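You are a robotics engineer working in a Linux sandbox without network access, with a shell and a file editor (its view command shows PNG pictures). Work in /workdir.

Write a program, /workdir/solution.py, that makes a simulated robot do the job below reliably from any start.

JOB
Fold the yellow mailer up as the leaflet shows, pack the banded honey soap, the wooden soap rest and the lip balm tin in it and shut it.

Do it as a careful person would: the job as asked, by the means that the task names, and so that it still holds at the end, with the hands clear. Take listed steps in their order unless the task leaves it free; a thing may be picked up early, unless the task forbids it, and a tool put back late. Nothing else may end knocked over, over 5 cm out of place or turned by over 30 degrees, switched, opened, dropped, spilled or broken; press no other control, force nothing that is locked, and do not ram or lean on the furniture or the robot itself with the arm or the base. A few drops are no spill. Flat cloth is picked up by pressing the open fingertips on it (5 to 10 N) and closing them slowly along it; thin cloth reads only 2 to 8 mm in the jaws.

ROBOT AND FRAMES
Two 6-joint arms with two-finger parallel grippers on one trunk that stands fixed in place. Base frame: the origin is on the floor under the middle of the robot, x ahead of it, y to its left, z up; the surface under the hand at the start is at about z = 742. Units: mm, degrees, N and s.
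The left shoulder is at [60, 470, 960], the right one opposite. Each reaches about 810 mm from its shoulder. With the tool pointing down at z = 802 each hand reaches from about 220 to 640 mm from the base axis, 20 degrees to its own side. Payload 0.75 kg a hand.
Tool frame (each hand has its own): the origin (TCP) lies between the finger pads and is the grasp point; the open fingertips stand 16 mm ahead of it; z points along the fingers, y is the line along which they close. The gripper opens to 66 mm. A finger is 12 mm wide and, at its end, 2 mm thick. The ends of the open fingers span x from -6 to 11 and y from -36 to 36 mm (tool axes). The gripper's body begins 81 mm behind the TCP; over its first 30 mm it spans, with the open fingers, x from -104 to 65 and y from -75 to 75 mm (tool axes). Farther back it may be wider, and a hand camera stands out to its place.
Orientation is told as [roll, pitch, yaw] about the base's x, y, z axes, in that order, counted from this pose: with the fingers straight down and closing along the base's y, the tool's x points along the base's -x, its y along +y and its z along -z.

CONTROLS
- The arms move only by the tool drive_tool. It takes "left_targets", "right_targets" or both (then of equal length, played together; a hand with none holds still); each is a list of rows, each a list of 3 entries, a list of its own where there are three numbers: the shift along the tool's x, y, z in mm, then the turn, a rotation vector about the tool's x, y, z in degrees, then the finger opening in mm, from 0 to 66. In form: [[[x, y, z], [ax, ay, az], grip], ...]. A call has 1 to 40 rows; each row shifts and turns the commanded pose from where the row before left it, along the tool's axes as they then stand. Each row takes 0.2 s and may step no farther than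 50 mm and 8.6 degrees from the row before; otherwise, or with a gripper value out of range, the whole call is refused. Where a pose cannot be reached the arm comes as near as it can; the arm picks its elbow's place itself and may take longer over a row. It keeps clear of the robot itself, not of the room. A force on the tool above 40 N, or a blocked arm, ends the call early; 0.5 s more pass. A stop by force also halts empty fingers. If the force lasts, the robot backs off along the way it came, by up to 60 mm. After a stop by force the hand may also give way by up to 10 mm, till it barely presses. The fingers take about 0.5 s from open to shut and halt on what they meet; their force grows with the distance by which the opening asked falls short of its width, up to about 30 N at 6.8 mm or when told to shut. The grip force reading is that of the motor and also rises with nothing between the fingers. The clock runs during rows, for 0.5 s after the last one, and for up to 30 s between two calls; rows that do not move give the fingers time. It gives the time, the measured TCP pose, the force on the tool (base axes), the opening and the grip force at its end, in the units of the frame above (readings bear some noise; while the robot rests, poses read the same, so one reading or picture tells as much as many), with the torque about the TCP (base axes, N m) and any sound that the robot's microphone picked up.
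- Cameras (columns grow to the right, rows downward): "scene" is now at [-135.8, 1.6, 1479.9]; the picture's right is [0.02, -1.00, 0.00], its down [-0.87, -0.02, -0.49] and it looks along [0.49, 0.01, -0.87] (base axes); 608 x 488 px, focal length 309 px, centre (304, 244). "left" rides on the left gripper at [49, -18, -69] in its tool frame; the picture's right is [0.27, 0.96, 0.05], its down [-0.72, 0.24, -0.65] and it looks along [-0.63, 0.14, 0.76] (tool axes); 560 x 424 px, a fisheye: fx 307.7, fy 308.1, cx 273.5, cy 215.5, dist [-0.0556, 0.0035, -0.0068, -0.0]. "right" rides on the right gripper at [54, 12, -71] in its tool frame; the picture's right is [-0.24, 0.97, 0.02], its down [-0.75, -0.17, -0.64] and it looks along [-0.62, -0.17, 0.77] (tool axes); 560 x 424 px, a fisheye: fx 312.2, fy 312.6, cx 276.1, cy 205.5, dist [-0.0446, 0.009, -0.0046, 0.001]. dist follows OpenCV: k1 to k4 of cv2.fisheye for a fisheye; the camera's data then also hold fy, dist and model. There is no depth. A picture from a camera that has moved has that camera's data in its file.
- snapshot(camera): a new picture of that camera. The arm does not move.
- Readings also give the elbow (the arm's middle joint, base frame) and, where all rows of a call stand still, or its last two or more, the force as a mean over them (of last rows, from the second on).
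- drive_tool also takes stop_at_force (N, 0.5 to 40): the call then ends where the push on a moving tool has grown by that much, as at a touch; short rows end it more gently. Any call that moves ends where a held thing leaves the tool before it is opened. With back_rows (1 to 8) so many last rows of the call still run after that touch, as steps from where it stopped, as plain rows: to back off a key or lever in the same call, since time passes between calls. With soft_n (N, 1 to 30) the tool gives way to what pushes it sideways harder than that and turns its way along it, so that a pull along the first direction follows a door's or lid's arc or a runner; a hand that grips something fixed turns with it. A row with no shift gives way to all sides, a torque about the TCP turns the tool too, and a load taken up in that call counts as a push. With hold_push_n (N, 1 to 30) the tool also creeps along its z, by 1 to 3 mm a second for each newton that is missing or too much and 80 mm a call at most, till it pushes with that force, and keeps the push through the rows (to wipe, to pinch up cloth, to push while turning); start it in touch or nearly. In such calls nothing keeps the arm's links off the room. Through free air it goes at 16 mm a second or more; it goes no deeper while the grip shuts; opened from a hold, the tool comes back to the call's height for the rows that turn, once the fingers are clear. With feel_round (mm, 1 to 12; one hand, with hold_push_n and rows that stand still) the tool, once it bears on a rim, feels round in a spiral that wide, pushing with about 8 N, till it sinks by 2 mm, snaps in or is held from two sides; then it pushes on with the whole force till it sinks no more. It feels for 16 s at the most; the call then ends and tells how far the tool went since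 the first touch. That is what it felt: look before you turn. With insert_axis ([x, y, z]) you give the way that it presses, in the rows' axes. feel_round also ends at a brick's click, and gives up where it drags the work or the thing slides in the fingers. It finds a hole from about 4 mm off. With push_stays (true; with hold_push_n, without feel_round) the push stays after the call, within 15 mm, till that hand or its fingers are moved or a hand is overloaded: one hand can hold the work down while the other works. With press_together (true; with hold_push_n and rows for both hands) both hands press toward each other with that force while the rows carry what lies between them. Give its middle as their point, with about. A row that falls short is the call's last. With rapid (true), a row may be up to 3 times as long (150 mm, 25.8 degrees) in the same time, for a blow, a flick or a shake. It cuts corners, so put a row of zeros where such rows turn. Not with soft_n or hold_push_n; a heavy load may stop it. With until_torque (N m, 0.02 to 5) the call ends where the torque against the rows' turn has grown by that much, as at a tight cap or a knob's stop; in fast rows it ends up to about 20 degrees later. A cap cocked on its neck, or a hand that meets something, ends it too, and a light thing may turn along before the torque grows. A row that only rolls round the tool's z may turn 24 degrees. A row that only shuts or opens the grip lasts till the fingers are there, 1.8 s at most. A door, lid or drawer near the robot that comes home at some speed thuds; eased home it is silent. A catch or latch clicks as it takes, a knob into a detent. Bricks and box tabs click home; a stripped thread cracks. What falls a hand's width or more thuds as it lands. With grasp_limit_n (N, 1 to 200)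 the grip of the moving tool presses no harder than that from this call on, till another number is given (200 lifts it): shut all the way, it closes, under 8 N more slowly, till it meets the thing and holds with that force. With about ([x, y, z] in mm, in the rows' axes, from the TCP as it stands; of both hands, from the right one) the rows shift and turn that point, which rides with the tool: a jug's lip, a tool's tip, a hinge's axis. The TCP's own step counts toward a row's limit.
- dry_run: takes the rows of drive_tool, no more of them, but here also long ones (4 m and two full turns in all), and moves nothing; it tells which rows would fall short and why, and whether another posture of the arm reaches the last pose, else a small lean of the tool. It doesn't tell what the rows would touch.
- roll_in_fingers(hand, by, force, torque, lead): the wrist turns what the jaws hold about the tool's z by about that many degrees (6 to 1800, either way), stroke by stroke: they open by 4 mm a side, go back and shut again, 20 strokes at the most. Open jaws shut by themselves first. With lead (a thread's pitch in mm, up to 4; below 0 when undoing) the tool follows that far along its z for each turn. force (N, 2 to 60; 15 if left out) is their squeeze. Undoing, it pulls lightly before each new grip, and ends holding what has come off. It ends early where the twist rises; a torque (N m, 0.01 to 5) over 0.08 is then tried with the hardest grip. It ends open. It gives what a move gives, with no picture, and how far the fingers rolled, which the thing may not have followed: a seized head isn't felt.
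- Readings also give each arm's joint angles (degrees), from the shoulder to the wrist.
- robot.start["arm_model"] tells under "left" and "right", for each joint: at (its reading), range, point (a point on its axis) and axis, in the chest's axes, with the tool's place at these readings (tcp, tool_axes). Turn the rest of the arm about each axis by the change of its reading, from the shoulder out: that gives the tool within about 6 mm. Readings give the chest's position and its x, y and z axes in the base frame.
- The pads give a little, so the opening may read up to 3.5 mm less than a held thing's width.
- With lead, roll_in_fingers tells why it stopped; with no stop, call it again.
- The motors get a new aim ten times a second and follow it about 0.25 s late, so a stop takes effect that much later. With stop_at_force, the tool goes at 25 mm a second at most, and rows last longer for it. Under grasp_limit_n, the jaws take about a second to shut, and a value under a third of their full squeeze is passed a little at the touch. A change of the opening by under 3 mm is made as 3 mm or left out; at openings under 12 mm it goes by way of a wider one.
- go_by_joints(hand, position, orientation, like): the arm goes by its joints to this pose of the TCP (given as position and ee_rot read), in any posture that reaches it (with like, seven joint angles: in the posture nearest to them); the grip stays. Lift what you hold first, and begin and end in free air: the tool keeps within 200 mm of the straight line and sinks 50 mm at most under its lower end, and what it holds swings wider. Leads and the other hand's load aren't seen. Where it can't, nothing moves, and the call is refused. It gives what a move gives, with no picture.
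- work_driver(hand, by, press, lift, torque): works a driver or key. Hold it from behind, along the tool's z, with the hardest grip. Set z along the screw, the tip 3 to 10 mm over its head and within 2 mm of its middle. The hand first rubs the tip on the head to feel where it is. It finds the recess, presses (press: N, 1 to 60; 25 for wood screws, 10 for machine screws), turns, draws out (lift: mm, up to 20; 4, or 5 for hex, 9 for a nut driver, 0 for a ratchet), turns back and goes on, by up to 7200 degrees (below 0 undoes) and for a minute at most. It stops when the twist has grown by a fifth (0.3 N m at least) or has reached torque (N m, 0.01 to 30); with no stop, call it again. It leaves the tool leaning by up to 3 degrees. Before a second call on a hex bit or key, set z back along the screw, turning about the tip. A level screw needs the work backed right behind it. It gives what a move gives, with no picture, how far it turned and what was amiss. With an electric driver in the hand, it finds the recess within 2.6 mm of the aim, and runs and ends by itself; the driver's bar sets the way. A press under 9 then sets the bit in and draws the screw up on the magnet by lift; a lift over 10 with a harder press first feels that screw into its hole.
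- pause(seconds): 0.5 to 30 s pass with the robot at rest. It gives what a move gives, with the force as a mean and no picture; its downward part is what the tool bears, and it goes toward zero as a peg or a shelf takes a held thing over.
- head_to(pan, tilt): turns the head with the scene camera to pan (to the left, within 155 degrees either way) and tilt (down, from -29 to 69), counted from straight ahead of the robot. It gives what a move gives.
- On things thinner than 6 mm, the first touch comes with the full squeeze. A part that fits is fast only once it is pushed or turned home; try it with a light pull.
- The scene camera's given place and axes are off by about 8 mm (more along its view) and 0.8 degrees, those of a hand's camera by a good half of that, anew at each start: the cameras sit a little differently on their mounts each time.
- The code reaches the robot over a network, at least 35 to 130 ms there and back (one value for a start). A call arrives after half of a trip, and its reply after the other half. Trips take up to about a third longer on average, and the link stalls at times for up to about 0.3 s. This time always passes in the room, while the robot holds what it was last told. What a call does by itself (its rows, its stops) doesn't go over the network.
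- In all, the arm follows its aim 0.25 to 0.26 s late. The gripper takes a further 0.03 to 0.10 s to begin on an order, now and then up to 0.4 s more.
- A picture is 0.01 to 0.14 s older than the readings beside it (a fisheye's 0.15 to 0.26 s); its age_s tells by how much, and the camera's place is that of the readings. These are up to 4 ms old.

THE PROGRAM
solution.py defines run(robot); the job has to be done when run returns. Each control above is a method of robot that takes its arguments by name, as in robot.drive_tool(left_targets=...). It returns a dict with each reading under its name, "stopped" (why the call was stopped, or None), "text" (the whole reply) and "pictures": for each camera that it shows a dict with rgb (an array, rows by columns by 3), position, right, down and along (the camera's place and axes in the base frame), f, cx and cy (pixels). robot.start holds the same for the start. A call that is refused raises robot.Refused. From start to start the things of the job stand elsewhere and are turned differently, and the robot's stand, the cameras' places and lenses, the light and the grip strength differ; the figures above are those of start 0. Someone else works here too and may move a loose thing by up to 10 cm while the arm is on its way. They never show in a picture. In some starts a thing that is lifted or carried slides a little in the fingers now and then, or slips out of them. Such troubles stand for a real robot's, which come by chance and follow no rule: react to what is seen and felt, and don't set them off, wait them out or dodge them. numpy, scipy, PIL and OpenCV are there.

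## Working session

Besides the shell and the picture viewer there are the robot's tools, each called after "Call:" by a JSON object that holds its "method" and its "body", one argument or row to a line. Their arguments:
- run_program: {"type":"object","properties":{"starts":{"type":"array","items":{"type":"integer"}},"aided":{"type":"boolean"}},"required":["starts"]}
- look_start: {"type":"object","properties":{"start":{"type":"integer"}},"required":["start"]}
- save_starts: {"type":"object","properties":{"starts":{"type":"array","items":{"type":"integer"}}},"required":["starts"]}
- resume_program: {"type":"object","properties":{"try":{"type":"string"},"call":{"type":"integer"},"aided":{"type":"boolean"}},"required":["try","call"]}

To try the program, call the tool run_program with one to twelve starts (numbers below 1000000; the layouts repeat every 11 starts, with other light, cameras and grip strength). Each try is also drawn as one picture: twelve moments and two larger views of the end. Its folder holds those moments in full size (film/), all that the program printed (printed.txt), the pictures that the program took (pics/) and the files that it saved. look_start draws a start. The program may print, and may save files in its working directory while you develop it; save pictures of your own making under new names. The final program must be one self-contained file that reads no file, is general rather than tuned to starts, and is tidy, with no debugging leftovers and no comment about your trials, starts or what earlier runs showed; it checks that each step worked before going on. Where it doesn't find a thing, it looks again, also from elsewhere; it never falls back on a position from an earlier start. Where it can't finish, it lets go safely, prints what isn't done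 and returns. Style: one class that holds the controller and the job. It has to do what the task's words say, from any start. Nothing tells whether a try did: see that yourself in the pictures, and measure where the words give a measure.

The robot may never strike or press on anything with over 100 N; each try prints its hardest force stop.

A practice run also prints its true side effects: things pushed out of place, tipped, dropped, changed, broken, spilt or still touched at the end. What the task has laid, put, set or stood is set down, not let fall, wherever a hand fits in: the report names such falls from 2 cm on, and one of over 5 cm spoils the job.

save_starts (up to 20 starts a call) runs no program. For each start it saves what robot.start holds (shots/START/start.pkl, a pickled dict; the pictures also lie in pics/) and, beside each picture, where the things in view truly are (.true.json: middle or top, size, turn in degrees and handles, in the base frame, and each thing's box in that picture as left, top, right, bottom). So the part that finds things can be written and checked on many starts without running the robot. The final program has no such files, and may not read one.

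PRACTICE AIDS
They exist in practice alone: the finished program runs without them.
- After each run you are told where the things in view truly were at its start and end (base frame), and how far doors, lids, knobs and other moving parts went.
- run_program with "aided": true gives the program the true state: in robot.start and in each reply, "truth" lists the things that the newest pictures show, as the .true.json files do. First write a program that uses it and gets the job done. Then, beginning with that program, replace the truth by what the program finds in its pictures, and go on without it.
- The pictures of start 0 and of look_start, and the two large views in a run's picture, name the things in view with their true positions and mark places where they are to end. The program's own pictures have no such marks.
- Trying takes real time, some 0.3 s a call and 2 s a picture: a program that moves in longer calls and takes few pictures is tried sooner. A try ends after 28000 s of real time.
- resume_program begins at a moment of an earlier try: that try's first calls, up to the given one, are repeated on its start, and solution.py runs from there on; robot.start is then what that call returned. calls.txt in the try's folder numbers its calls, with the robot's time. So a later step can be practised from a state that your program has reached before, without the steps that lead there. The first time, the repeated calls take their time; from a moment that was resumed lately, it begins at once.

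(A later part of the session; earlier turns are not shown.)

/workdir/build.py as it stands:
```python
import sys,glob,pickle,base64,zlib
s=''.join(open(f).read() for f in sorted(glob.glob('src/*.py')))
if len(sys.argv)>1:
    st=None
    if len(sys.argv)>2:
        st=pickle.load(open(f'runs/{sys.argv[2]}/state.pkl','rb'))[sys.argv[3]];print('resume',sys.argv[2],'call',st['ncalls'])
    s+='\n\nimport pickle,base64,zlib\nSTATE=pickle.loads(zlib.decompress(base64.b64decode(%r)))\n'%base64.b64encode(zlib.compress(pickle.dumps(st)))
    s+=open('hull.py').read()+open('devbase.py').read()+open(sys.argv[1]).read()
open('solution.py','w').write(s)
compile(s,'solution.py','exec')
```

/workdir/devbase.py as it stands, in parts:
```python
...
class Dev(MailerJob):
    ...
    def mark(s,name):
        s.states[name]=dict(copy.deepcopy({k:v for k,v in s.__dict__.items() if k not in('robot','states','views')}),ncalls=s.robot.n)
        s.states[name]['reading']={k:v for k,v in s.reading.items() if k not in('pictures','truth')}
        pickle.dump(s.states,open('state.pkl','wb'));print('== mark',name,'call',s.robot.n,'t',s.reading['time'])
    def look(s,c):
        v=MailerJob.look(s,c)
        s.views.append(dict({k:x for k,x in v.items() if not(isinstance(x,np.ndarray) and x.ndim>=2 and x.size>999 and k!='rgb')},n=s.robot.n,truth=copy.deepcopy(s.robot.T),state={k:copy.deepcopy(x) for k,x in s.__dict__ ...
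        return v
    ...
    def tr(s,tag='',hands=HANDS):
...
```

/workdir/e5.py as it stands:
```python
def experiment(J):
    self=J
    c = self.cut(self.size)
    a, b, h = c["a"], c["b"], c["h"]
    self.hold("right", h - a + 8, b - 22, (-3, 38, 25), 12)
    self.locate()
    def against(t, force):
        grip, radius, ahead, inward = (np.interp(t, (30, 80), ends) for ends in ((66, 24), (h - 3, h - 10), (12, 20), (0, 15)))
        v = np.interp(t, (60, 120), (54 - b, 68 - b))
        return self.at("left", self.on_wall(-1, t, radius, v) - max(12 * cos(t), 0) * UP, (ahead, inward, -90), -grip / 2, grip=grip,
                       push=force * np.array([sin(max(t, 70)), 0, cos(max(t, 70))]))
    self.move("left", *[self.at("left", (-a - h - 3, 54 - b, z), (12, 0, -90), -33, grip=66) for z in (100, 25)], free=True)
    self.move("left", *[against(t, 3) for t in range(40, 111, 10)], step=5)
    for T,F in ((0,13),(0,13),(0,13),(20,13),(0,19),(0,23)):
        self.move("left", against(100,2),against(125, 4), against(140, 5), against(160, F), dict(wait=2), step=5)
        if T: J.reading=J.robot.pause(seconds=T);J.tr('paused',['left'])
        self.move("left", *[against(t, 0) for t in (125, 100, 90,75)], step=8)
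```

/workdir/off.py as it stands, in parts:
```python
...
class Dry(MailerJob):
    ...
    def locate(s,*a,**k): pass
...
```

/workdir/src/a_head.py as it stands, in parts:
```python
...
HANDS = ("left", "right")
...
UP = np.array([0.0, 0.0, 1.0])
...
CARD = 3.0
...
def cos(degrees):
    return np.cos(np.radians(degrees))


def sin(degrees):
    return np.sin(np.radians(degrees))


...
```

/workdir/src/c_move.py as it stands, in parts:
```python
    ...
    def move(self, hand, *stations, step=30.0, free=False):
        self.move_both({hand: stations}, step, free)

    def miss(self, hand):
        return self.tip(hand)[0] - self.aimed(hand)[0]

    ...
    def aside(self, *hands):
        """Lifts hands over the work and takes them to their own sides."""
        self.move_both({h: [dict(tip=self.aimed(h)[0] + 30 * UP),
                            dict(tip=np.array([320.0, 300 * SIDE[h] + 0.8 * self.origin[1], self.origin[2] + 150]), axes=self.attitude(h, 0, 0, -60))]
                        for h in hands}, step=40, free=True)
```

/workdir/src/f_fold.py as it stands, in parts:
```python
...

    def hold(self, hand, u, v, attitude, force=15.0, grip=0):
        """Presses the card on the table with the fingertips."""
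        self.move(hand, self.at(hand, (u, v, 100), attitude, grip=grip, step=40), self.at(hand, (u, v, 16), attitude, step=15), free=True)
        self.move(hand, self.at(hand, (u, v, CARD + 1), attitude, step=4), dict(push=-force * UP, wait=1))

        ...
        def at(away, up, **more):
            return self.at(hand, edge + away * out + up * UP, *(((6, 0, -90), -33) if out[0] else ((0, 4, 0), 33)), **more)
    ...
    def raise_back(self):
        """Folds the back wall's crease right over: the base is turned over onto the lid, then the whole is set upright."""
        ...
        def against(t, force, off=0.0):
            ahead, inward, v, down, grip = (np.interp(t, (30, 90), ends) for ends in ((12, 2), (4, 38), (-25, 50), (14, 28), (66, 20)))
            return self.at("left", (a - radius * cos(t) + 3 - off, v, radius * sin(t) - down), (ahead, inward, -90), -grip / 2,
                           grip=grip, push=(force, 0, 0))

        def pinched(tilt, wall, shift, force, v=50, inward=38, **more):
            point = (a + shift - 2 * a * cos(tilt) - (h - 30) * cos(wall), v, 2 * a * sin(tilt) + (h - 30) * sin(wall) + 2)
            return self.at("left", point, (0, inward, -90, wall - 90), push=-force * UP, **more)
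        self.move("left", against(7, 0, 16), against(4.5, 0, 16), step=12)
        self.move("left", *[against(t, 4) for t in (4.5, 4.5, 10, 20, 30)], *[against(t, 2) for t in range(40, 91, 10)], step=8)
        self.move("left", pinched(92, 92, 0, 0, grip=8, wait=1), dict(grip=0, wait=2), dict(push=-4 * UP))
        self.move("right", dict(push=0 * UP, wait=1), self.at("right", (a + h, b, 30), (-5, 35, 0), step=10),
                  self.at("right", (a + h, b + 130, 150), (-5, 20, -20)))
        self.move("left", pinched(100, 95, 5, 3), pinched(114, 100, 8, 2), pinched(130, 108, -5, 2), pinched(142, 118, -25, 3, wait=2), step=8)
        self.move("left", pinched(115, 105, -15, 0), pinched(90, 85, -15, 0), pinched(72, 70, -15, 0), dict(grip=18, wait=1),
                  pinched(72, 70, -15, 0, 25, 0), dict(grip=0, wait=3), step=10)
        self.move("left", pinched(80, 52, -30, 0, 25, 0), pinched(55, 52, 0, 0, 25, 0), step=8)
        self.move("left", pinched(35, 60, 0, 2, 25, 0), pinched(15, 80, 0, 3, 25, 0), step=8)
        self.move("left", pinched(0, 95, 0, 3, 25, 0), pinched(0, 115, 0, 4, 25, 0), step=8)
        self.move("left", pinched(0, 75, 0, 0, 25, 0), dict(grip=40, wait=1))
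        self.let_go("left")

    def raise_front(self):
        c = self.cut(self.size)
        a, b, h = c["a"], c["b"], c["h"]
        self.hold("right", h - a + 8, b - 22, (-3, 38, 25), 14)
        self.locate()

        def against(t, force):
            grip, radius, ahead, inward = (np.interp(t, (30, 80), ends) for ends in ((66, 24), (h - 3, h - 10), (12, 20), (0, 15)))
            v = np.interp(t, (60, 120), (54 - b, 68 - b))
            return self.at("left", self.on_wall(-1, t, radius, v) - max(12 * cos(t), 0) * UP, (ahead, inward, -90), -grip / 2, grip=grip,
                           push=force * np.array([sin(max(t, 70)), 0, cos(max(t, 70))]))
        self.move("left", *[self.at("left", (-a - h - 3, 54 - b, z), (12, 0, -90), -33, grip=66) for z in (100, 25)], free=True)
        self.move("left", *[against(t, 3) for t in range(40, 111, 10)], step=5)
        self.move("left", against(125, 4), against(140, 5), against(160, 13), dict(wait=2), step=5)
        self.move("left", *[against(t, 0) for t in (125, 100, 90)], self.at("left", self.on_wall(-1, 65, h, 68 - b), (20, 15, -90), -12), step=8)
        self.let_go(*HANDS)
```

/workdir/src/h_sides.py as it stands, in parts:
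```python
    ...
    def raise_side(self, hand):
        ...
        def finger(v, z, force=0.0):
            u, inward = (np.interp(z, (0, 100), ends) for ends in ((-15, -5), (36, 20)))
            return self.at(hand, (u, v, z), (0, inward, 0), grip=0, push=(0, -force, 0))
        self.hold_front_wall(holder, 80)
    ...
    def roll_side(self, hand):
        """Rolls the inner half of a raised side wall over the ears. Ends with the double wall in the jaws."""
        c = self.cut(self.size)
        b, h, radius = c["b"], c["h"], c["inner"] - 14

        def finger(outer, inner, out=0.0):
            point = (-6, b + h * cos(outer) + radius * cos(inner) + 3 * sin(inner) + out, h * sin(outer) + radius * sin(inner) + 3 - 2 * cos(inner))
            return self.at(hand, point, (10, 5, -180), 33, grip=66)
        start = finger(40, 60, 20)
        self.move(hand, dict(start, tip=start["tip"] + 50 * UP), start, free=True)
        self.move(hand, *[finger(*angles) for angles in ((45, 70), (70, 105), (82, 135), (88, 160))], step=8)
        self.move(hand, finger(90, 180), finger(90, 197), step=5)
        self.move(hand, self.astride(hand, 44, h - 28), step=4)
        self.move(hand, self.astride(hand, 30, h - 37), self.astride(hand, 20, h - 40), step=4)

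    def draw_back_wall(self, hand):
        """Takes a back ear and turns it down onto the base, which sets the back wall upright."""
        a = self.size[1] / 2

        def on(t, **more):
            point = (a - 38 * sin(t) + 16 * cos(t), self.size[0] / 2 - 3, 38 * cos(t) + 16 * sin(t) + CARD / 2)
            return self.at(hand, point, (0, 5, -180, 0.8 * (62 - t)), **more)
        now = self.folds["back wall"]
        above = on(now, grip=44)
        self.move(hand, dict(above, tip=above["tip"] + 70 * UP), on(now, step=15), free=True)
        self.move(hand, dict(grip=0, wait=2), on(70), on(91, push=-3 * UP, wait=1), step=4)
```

Call:
{"method": "resume_program", "body": {
  "try": "034_start0",
  "call": 64,
  "aided": true
}}

```text
start 0: the program ran to its end; ended at 246 s after 17 calls; force stops 0; side effects: gift is still touched; picture: runs/040_start0/film.png
truly, at the start (base frame, mm): yellow mailer middle [333.0, -40.0, 744.0], turned -99.0 degrees; banded honey soap middle [450.0, 317.0, 753.0], turned 56.0 degrees; yellow mailer inside top [337.0, -41.0, 745.0], turned -99.0 degrees; wooden soap rest middle [491.0, -316.0, 751.0], turned 89.0 degrees; lip balm tin middle [370.0, -297.0, 752.0], turned -73.0 degrees; yellow mailer left outer wall middle [355.0, 95.0, 744.0], turned to -0.0 degrees (shut 90.0, open 0.0); yellow mailer left wall top middle [360.0, 128.0, 744.0], turned to 0.0 degrees (shut 90.0, open 0.0); yellow mailer left front ear middle [268.0, 99.0, 744.0], turned to -0.0 degrees (shut 90.0, open 0.0); yellow mailer left inner wall middle [365.0, 161.0, 744.0], turned to 0.0 degrees (shut 90.0, open 0.0); yellow mailer left back ear middle [438.0, 72.0, 744.0], turned to 0.0 degrees (shut 90.0, open 0.0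); yellow mailer front wall middle [246.0, -26.0, 744.0], turned to 0.0 degrees (shut 90.0, open 0.0); yellow mailer back wall middle [419.0, -55.0, 744.0], turned to -0.0 degrees (shut 90.0, open 0.0); yellow mailer right inner wall middle [300.0, -242.0, 744.0], turned to 0.0 degrees (shut 90.0, open 0.0); yellow mailer right wall top middle [305.0, -209.0, 744.0], turned to 0.0 degrees (shut 90.0, open 0.0); yellow mailer right outer wall middle [311.0, -175.0, 744.0], turned to 0.0 degrees (shut 90.0, open 0.0); yellow mailer left lid wing middle [523.0, 47.0, 744.0], turned to 0.0 degrees (shut 90.0, open 0.0)
truly, at the end (base frame, mm): yellow mailer middle [388.0, 6.0, 744.0], turned -92.0 degrees; banded honey soap middle [450.0, 317.0, 753.0], turned 56.0 degrees; yellow mailer inside top [393.0, 6.0, 745.0], turned -92.0 degrees; wooden soap rest middle [491.0, -316.0, 751.0], turned 89.0 degrees; lip balm tin middle [370.0, -297.0, 752.0], turned -73.0 degrees; yellow mailer right outer wall middle [383.0, -131.0, 744.0], turned to 0.0 degrees (shut 90.0, open 0.0); yellow mailer front wall middle [333.0, 8.0, 774.0], turned to 93.7 degrees (shut 90.0, open 0.0); yellow mailer right back ear middle [455.0, -124.0, 769.0], turned to 0.0 degrees (shut 90.0, open 0.0); yellow mailer right wall top middle [381.0, -165.0, 744.0], turned to 0.1 degrees (shut 90.0, open 0.0); yellow mailer right front ear middle [313.0, -113.0, 774.0], turned to -37.7 degrees (shut 90.0, open 0.0); yellow mailer right inner wall middle [380.0, -198.0, 744.0], turned to -0.0 degrees (shut 90.0, open 0.0); yellow mailer back wall middle [461.0, 3.0, 770.0], turned to 58.8 degrees (shut 90.0, open 0.0); yellow mailer right lid wing middle [501.0, -116.0, 844.0], turned to 0.1 degrees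 (shut 90.0, open 0.0); yellow mailer lid middle [505.0, 1.0, 844.0], turned to 0.4 degrees (shut 90.0, open 0.0); yellow mailer left front ear middle [323.0, 131.0, 774.0], turned to -37.7 degrees (shut 90.0, open 0.0); yellow mailer left outer wall middle [394.0, 143.0, 744.0], turned to -0.0 degrees (shut 90.0, open 0.0)
truly, parts that move: yellow mailer left outer wall turns from 90 (shut) to 0 (open) degrees: -0 at the start, -1.1 to 0.6 on the way, -0 at the end; yellow mailer left wall top turns from 90 (shut) to 0 (open) degrees: 0 at the start, 0 to 0.1 on the way, 0.1 at the end; yellow mailer left front ear turns from 90 (shut) to 0 (open) degrees: -0 at the start, -67.1 to -0 on the way, -37.7 at the end; yellow mailer left inner wall turns from 90 (shut) to 0 (open) degrees: 0 at the start, 0 to 0 on the way, -0 at the end; yellow mailer left back ear turns from 90 (shut) to 0 (open) degrees: 0 at the start, -0.1 to 0 on the way, 0 at the end; yellow mailer front wall turns from 90 (shut) to 0 (open) degrees: 0 at the start, -22 to 157.5 on the way, 93.7 at the end; yellow mailer back wall turns from 90 (shut) to 0 (open) degrees: -0 at the start, -0 to 136.1 on the way, 58.8 at the end; yellow mailer right inner wall turns from 90 (shut) to 0 (open) degrees: 0 at the start, 0 to 0 on the way, -0 at the end
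```

```bash
cd /workdir && ./p
```

```text
## /workdir/runs/040_start0
66 hold: R[14 -83 5] m[2 0 1] F[-3 -5 21] g0 <fp-0/base 1,fm-0/base 0> bw=59 fw=58
68 xperiment: L[-33 -42 53] m[-4 -2 -1] F[-5 1 1] g25 <fm-0/fw -1> fw=103
69 xperiment: L[0 -41 27] m[-2 -4 3] F[-5 0 18] g24 <fm-0/fw -1> fw=156 lfe=-57 rfe=-57
70 xperiment: L[-58 -48 53] m[1 0 0] F[-2 3 1] g28 <> box[2 1 0] y0 t0 fw=81 lfe=-29 rfe=-29
71 xperiment: L[0 -37 26] m[-2 0 1] F[-11 8 24] g25 <fm-0/fw -1> box[2 1 0] y0 t0 fw=157 lfe=-64 rfe=-64
72 xperiment: L[-59 -47 54] m[-1 1 1] F[-2 3 1] g28 <> box[2 1 0] y0 t0 fw=87 lfe=-32 rfe=-32
73 xperiment: L[1 -35 27] m[-1 2 2] F[-11 11 24] g25 <fm0/fw -1> box[2 1 0] y0 t0 fw=157 lfe=-65 rfe=-65
74 xperiment: L[-58 -47 53] m[0 1 0] F[-1 4 0] g28 <> box[2 1 0] y0 t0 fw=90 lfe=-34 rfe=-34
75 xperiment: L[2 -35 26] m[0 2 2] F[-14 13 24] g25 <fm0/fw -1> box[2 1 0] y0 t0 fw=157 lfe=-65 rfe=-65
76 paused: L[2 -35 26] m[0 2 2] F[-9 7 22] g24 <fm0/fw -1> box[2 1 0] y0 t0 
77 xperiment: L[-58 -46 53] m[1 2 0] F[-1 2 1] g28 <fp9/fw 3> box[2 1 0] y0 t0 fw=94 lfe=-37 rfe=-37
78 xperiment: L[2 -34 26] m[0 3 2] F[-14 10 28] g25 <fm0/fw -1> box[2 1 0] y0 t0 fw=157 lfe=-67 rfe=-67
79 xperiment: L[-58 -47 53] m[0 1 0] F[-2 3 1] g28 <fp9/fw 3> box[2 1 0] y0 t0 fw=94 lfe=-38 rfe=-38
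80 xperiment: L[2 -33 26] m[0 3 1] F[-14 8 31] g24 <fm0/fw -1> box[2 1 0] y0 t0 fw=158 lfe=-67 rfe=-67
81 xperiment: L[-60 -47 53] m[-1 1 0] F[-1 2 1] g28 <fp9/fw 2> box[2 1 0] y0 t0 fw=94 lfe=-38 rfe=-38
. 
```

```bash
cd /workdir
python3 - <<'E'
s=open('src/c_move.py').read()
s=s.replace('''    def miss(self, hand):''','''    def dwell(self, seconds):
        self.reading = self.robot.pause(seconds=seconds)

    def miss(self, hand):''')
open('src/c_move.py','w').write(s)
s=open('src/f_fold.py').read()
s=s.replace('''pinched(142, 118, -25, 3, wait=2), step=8)
''','''pinched(143, 120, -20, 4), step=8)
        self.dwell(9)
''')
s=s.replace('''against(160, 13), dict(wait=2), step=5)
''','''against(160, 13), step=5)
        self.dwell(9)
''').replace("(-3, 38, 25), 14)","(-3, 38, 25), 12)")
s=s.replace('''    def hold(self, hand, u, v, attitude, force=15.0, grip=0):
        """Presses the card on the table with the fingertips."""
        self.move(hand, self.at(hand, (u, v, 100), attitude, grip=grip, step=40), self.at(hand, (u, v, 16), attitude, step=15), free=True)
''','''    def hold(self, hand, u, v, attitude, force, via=(0, 0, 100)):
        """Presses the card on the table with the fingertips."""
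        self.move(hand, self.at(hand, np.add((u, v, 0), via), attitude, grip=0, step=40),
                  self.at(hand, (u + via[0], v, 16), attitude, step=15), self.at(hand, (u, v, 14), attitude, step=8), free=True)
''')
open('src/f_fold.py','w').write(s)
s=open('src/h_sides.py').read()
s=s.replace('''            point = (a - 38 * sin(t) + 16 * cos(t), self.size[0] / 2 - 3, 38 * cos(t) + 16 * sin(t) + CARD / 2)
            return self.at(hand, point, (0, 5, -180, 0.8 * (62 - t)), **more)''','''            point = (a - 30 * sin(t) + 28 * cos(t), self.size[0] / 2 - 3, 30 * cos(t) + 28 * sin(t) + CARD / 2)
            return self.at(hand, point, (t - 66, 0, -180), **more)''').replace("on(70), on(91, push=-3 * UP, wait=1), step=4)","on(91, push=-5 * UP, wait=1), step=3)")
s=s.replace("((45, 70), (70, 105), (82, 135), (88, 160))","((45, 70), (62, 100), (72, 130), (80, 160))").replace("finger(90, 180), finger(90, 197)","finger(85, 180), finger(87, 197)")
s=s.replace('''            u, inward = (np.interp(z, (0, 100), ends) for ends in ((-15, -5), (36, 20)))
            return self.at(hand, (u, v, z), (0, inward, 0), grip=0''','''            u, inward, spin = (np.interp(z, (0, 100), ends) for ends in ((-15, -10), (36, 24), (0, 30)))
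            return self.at(hand, (u, v, z), (0, inward, spin), grip=0''')
open('src/h_sides.py','w').write(s)
E
cat > e2.py <<'E'

def end(J,n): J.aside(*HANDS);J.look('scene');J.locate();J.tr('end',[]);J.mark(n)
def experiment(J):
    J.raise_back();end(J,'back')
    J.raise_front();end(J,'front')
E
python3 build.py e2.py 022_start0 survey
```

```text
resume 022_start0 call 44
```

Call:
{"method": "resume_program", "body": {
  "try": "022_start0",
  "call": 44,
  "aided": true
}}

```text
start 0: the program ran to its end; ended at 213 s after 31 calls; force stops 0; side effects: none; picture: runs/041_start0/film.png
truly, at the start (base frame, mm): yellow mailer middle [333.0, -40.0, 744.0], turned -99.0 degrees; banded honey soap middle [450.0, 317.0, 753.0], turned 56.0 degrees; yellow mailer inside top [337.0, -41.0, 745.0], turned -99.0 degrees; wooden soap rest middle [491.0, -316.0, 751.0], turned 89.0 degrees; lip balm tin middle [370.0, -297.0, 752.0], turned -73.0 degrees; yellow mailer left outer wall middle [355.0, 95.0, 744.0], turned to -0.0 degrees (shut 90.0, open 0.0); yellow mailer left wall top middle [360.0, 128.0, 744.0], turned to 0.0 degrees (shut 90.0, open 0.0); yellow mailer left front ear middle [268.0, 99.0, 744.0], turned to -0.0 degrees (shut 90.0, open 0.0); yellow mailer left inner wall middle [365.0, 161.0, 744.0], turned to 0.0 degrees (shut 90.0, open 0.0); yellow mailer left back ear middle [438.0, 72.0, 744.0], turned to 0.0 degrees (shut 90.0, open 0.0); yellow mailer front wall middle [246.0, -26.0, 744.0], turned to 0.0 degrees (shut 90.0, open 0.0); yellow mailer back wall middle [419.0, -55.0, 744.0], turned to -0.0 degrees (shut 90.0, open 0.0); yellow mailer right inner wall middle [300.0, -242.0, 744.0], turned to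 0.0 degrees (shut 90.0, open 0.0); yellow mailer right wall top middle [305.0, -209.0, 744.0], turned to 0.0 degrees (shut 90.0, open 0.0); yellow mailer right outer wall middle [311.0, -175.0, 744.0], turned to 0.0 degrees (shut 90.0, open 0.0); yellow mailer left lid wing middle [523.0, 47.0, 744.0], turned to 0.0 degrees (shut 90.0, open 0.0)
truly, at the end (base frame, mm): yellow mailer middle [388.0, 11.0, 744.0], turned -92.0 degrees; banded honey soap middle [450.0, 317.0, 753.0], turned 56.0 degrees; yellow mailer inside top [393.0, 11.0, 745.0], turned -92.0 degrees; wooden soap rest middle [491.0, -316.0, 751.0], turned 89.0 degrees; lip balm tin middle [370.0, -297.0, 752.0], turned -73.0 degrees; yellow mailer right inner wall middle [380.0, -193.0, 744.0], turned to -0.1 degrees (shut 90.0, open 0.0); yellow mailer left inner wall middle [397.0, 215.0, 744.0], turned to -0.0 degrees (shut 90.0, open 0.0); yellow mailer left front ear middle [320.0, 137.0, 772.0], turned to -35.0 degrees (shut 90.0, open 0.0); yellow mailer right wall top middle [382.0, -159.0, 744.0], turned to 0.0 degrees (shut 90.0, open 0.0); yellow mailer left wall top middle [395.0, 182.0, 744.0], turned to 0.1 degrees (shut 90.0, open 0.0); yellow mailer right front ear middle [310.0, -109.0, 772.0], turned to -35.0 degrees (shut 90.0, open 0.0); yellow mailer right outer wall middle [383.0, -126.0, 744.0], turned to 0.0 degrees (shut 90.0, open 0.0); yellow mailer left outer wall middle [394.0, 148.0, 744.0], turned to 0.0 degrees (shut 90.0, open 0.0); yellow mailer right lid wing middle [482.0, -110.0, 854.0], turned to 0.1 degrees (shut 90.0, open 0.0); yellow mailer right back ear middle [451.0, -119.0, 771.0], turned to 0.0 degrees (shut 90.0, open 0.0); yellow mailer left lid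 wing middle [491.0, 124.0, 854.0], turned to 0.0 degrees (shut 90.0, open 0.0)
truly, parts that move: yellow mailer left outer wall turns from 90 (shut) to 0 (open) degrees: -0 at the start, -2.2 to 0.5 on the way, 0 at the end; yellow mailer left wall top turns from 90 (shut) to 0 (open) degrees: 0 at the start, 0 to 0.1 on the way, 0.1 at the end; yellow mailer left front ear turns from 90 (shut) to 0 (open) degrees: -0 at the start, -63.3 to -0 on the way, -35 at the end; yellow mailer left inner wall turns from 90 (shut) to 0 (open) degrees: 0 at the start, 0 to 0 on the way, -0 at the end; yellow mailer left back ear turns from 90 (shut) to 0 (open) degrees: 0 at the start, -0.1 to 0.1 on the way, 0.1 at the end; yellow mailer front wall turns from 90 (shut) to 0 (open) degrees: 0 at the start, -22.7 to 156.3 on the way, 85.7 at the end; yellow mailer back wall turns from 90 (shut) to 0 (open) degrees: -0 at the start, -0 to 137.1 on the way, 69.4 at the end; yellow mailer right inner wall turns from 90 (shut) to 0 (open) degrees: 0 at the start, -0.1 to 0 on the way, -0.1 at the end
```

```bash
cd /workdir && ./p | tail -n +7
```

```text
52 aise_back: L[70 48 149] m[0 -2 1] F[-5 1 0] g20 <rail90/lid 2,rail90/tf 1,rail90/llw 1> box[63 7 57] y-6 t85 bw=84 fw=4
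53 aise_back: L[61 49 148] m[-1 -1 1] F[0 1 5] g2 <rail90/lid 3,rail90/tf 3> box[62 7 57] y-6 t84 fw=6
54 aise_back: R[115 -236 148] m[-3 0 -2] F[3 0 -1] g0 <> box[65 6 56] y-3 t82 bw=82 fw=8
55 aise_back: L[153 53 110] m[9 3 12] F[1 2 12] g2 <> box[102 5 39] y6 t137 bw=137 fw=-23 low=-2
58 aise_back: L[-4 25 141] m[0 0 1] F[-1 2 0] g2 <> box[21 7 56] y0 t76 bw=76 fw=-7 low=-0
59 aise_back: L[-26 24 123] m[2 -1 3] F[0 0 3] g2 <> box[23 6 49] y0 t58 bw=68
60 aise_back: L[-60 23 61] m[-2 -2 -1] F[-2 2 3] g2 <> box[2 4 15] y-1 t15 fw=59
61 aise_back: L[-43 23 30] m[0 -2 0] F[-2 2 5] g2 <fp-0/fw 0,fm-0/fw -1> box[0 4 0] y-1 t0 fw=114
62 aise_back: L[-64 25 32] m[1 0 0] F[2 -2 -1] g40 <fm27/fw 1> box[0 5 0] y0 t0 fw=57
65 end: bw=69
== mark back call 65 t 176.0
67 hold: R[14 -83 5] m[1 0 1] F[-4 -6 21] g0 <fp0/base 1,fm0/base 0> 
69 ise_front: L[-34 -42 55] m[-4 -3 0] F[-4 1 2] g25 <fm-0/fw -1> box[2 1 0] y0 t0 fw=102
70 ise_front: L[-2 -40 32] m[-4 -3 7] F[-13 12 26] g25 <fm0/fw -1> box[2 1 0] y0 t0 fw=149 lfe=-31 rfe=-31
72 ise_front: L[-74 -36 59] m[-1 1 -1] F[2 -4 0] g24 <fp0/fw -0> box[2 1 0] y0 t0 fw=86 lfe=-35 rfe=-35
75 end: 
== mark front call 75 t 212.5
. 
```

```bash
cd /workdir && ls && wc -l src/*.py && cat build.py && cat p
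```

```text
build.py
dev.py
devbase.py
e1.py
e2.py
e3.py
e4.py
e5.py
e6.py
f_fold_old.txt
hull.py
mont.py
off.py
p
pics
runs
shots
solution.py
src
start0
t.py
view
   94 src/a_head.py
   38 src/b_kin.py
  168 src/c_move.py
   52 src/cc_box.py
  221 src/d_see.py
  115 src/f_fold.py
   49 src/g_ears.py
   53 src/h_sides.py
  790 total
import sys,glob,pickle,base64,zlib
s=''.join(open(f).read() for f in sorted(glob.glob('src/*.py')))
if len(sys.argv)>1:
    st=None
    if len(sys.argv)>2:
        st=pickle.load(open(f'runs/{sys.argv[2]}/state.pkl','rb'))[sys.argv[3]];print('resume',sys.argv[2],'call',st['ncalls'])
    s+='\n\nimport pickle,base64,zlib\nSTATE=pickle.loads(zlib.decompress(base64.b64decode(%r)))\n'%base64.b64encode(zlib.compress(pickle.dumps(st)))
    s+=open('hull.py').read()+open('devbase.py').read()+open(sys.argv[1]).read()
open('solution.py','w').write(s)
compile(s,'solution.py','exec')
#!/bin/bash
n=$(ls -d /workdir/runs/* | tail -1 | sed 's/_.*//')
for d in ${n}_*; do echo "## $d"; sed 's/  */ /g; s/\[ /[/g' $d/printed.txt | cut -c1-${1:-260}; done
```

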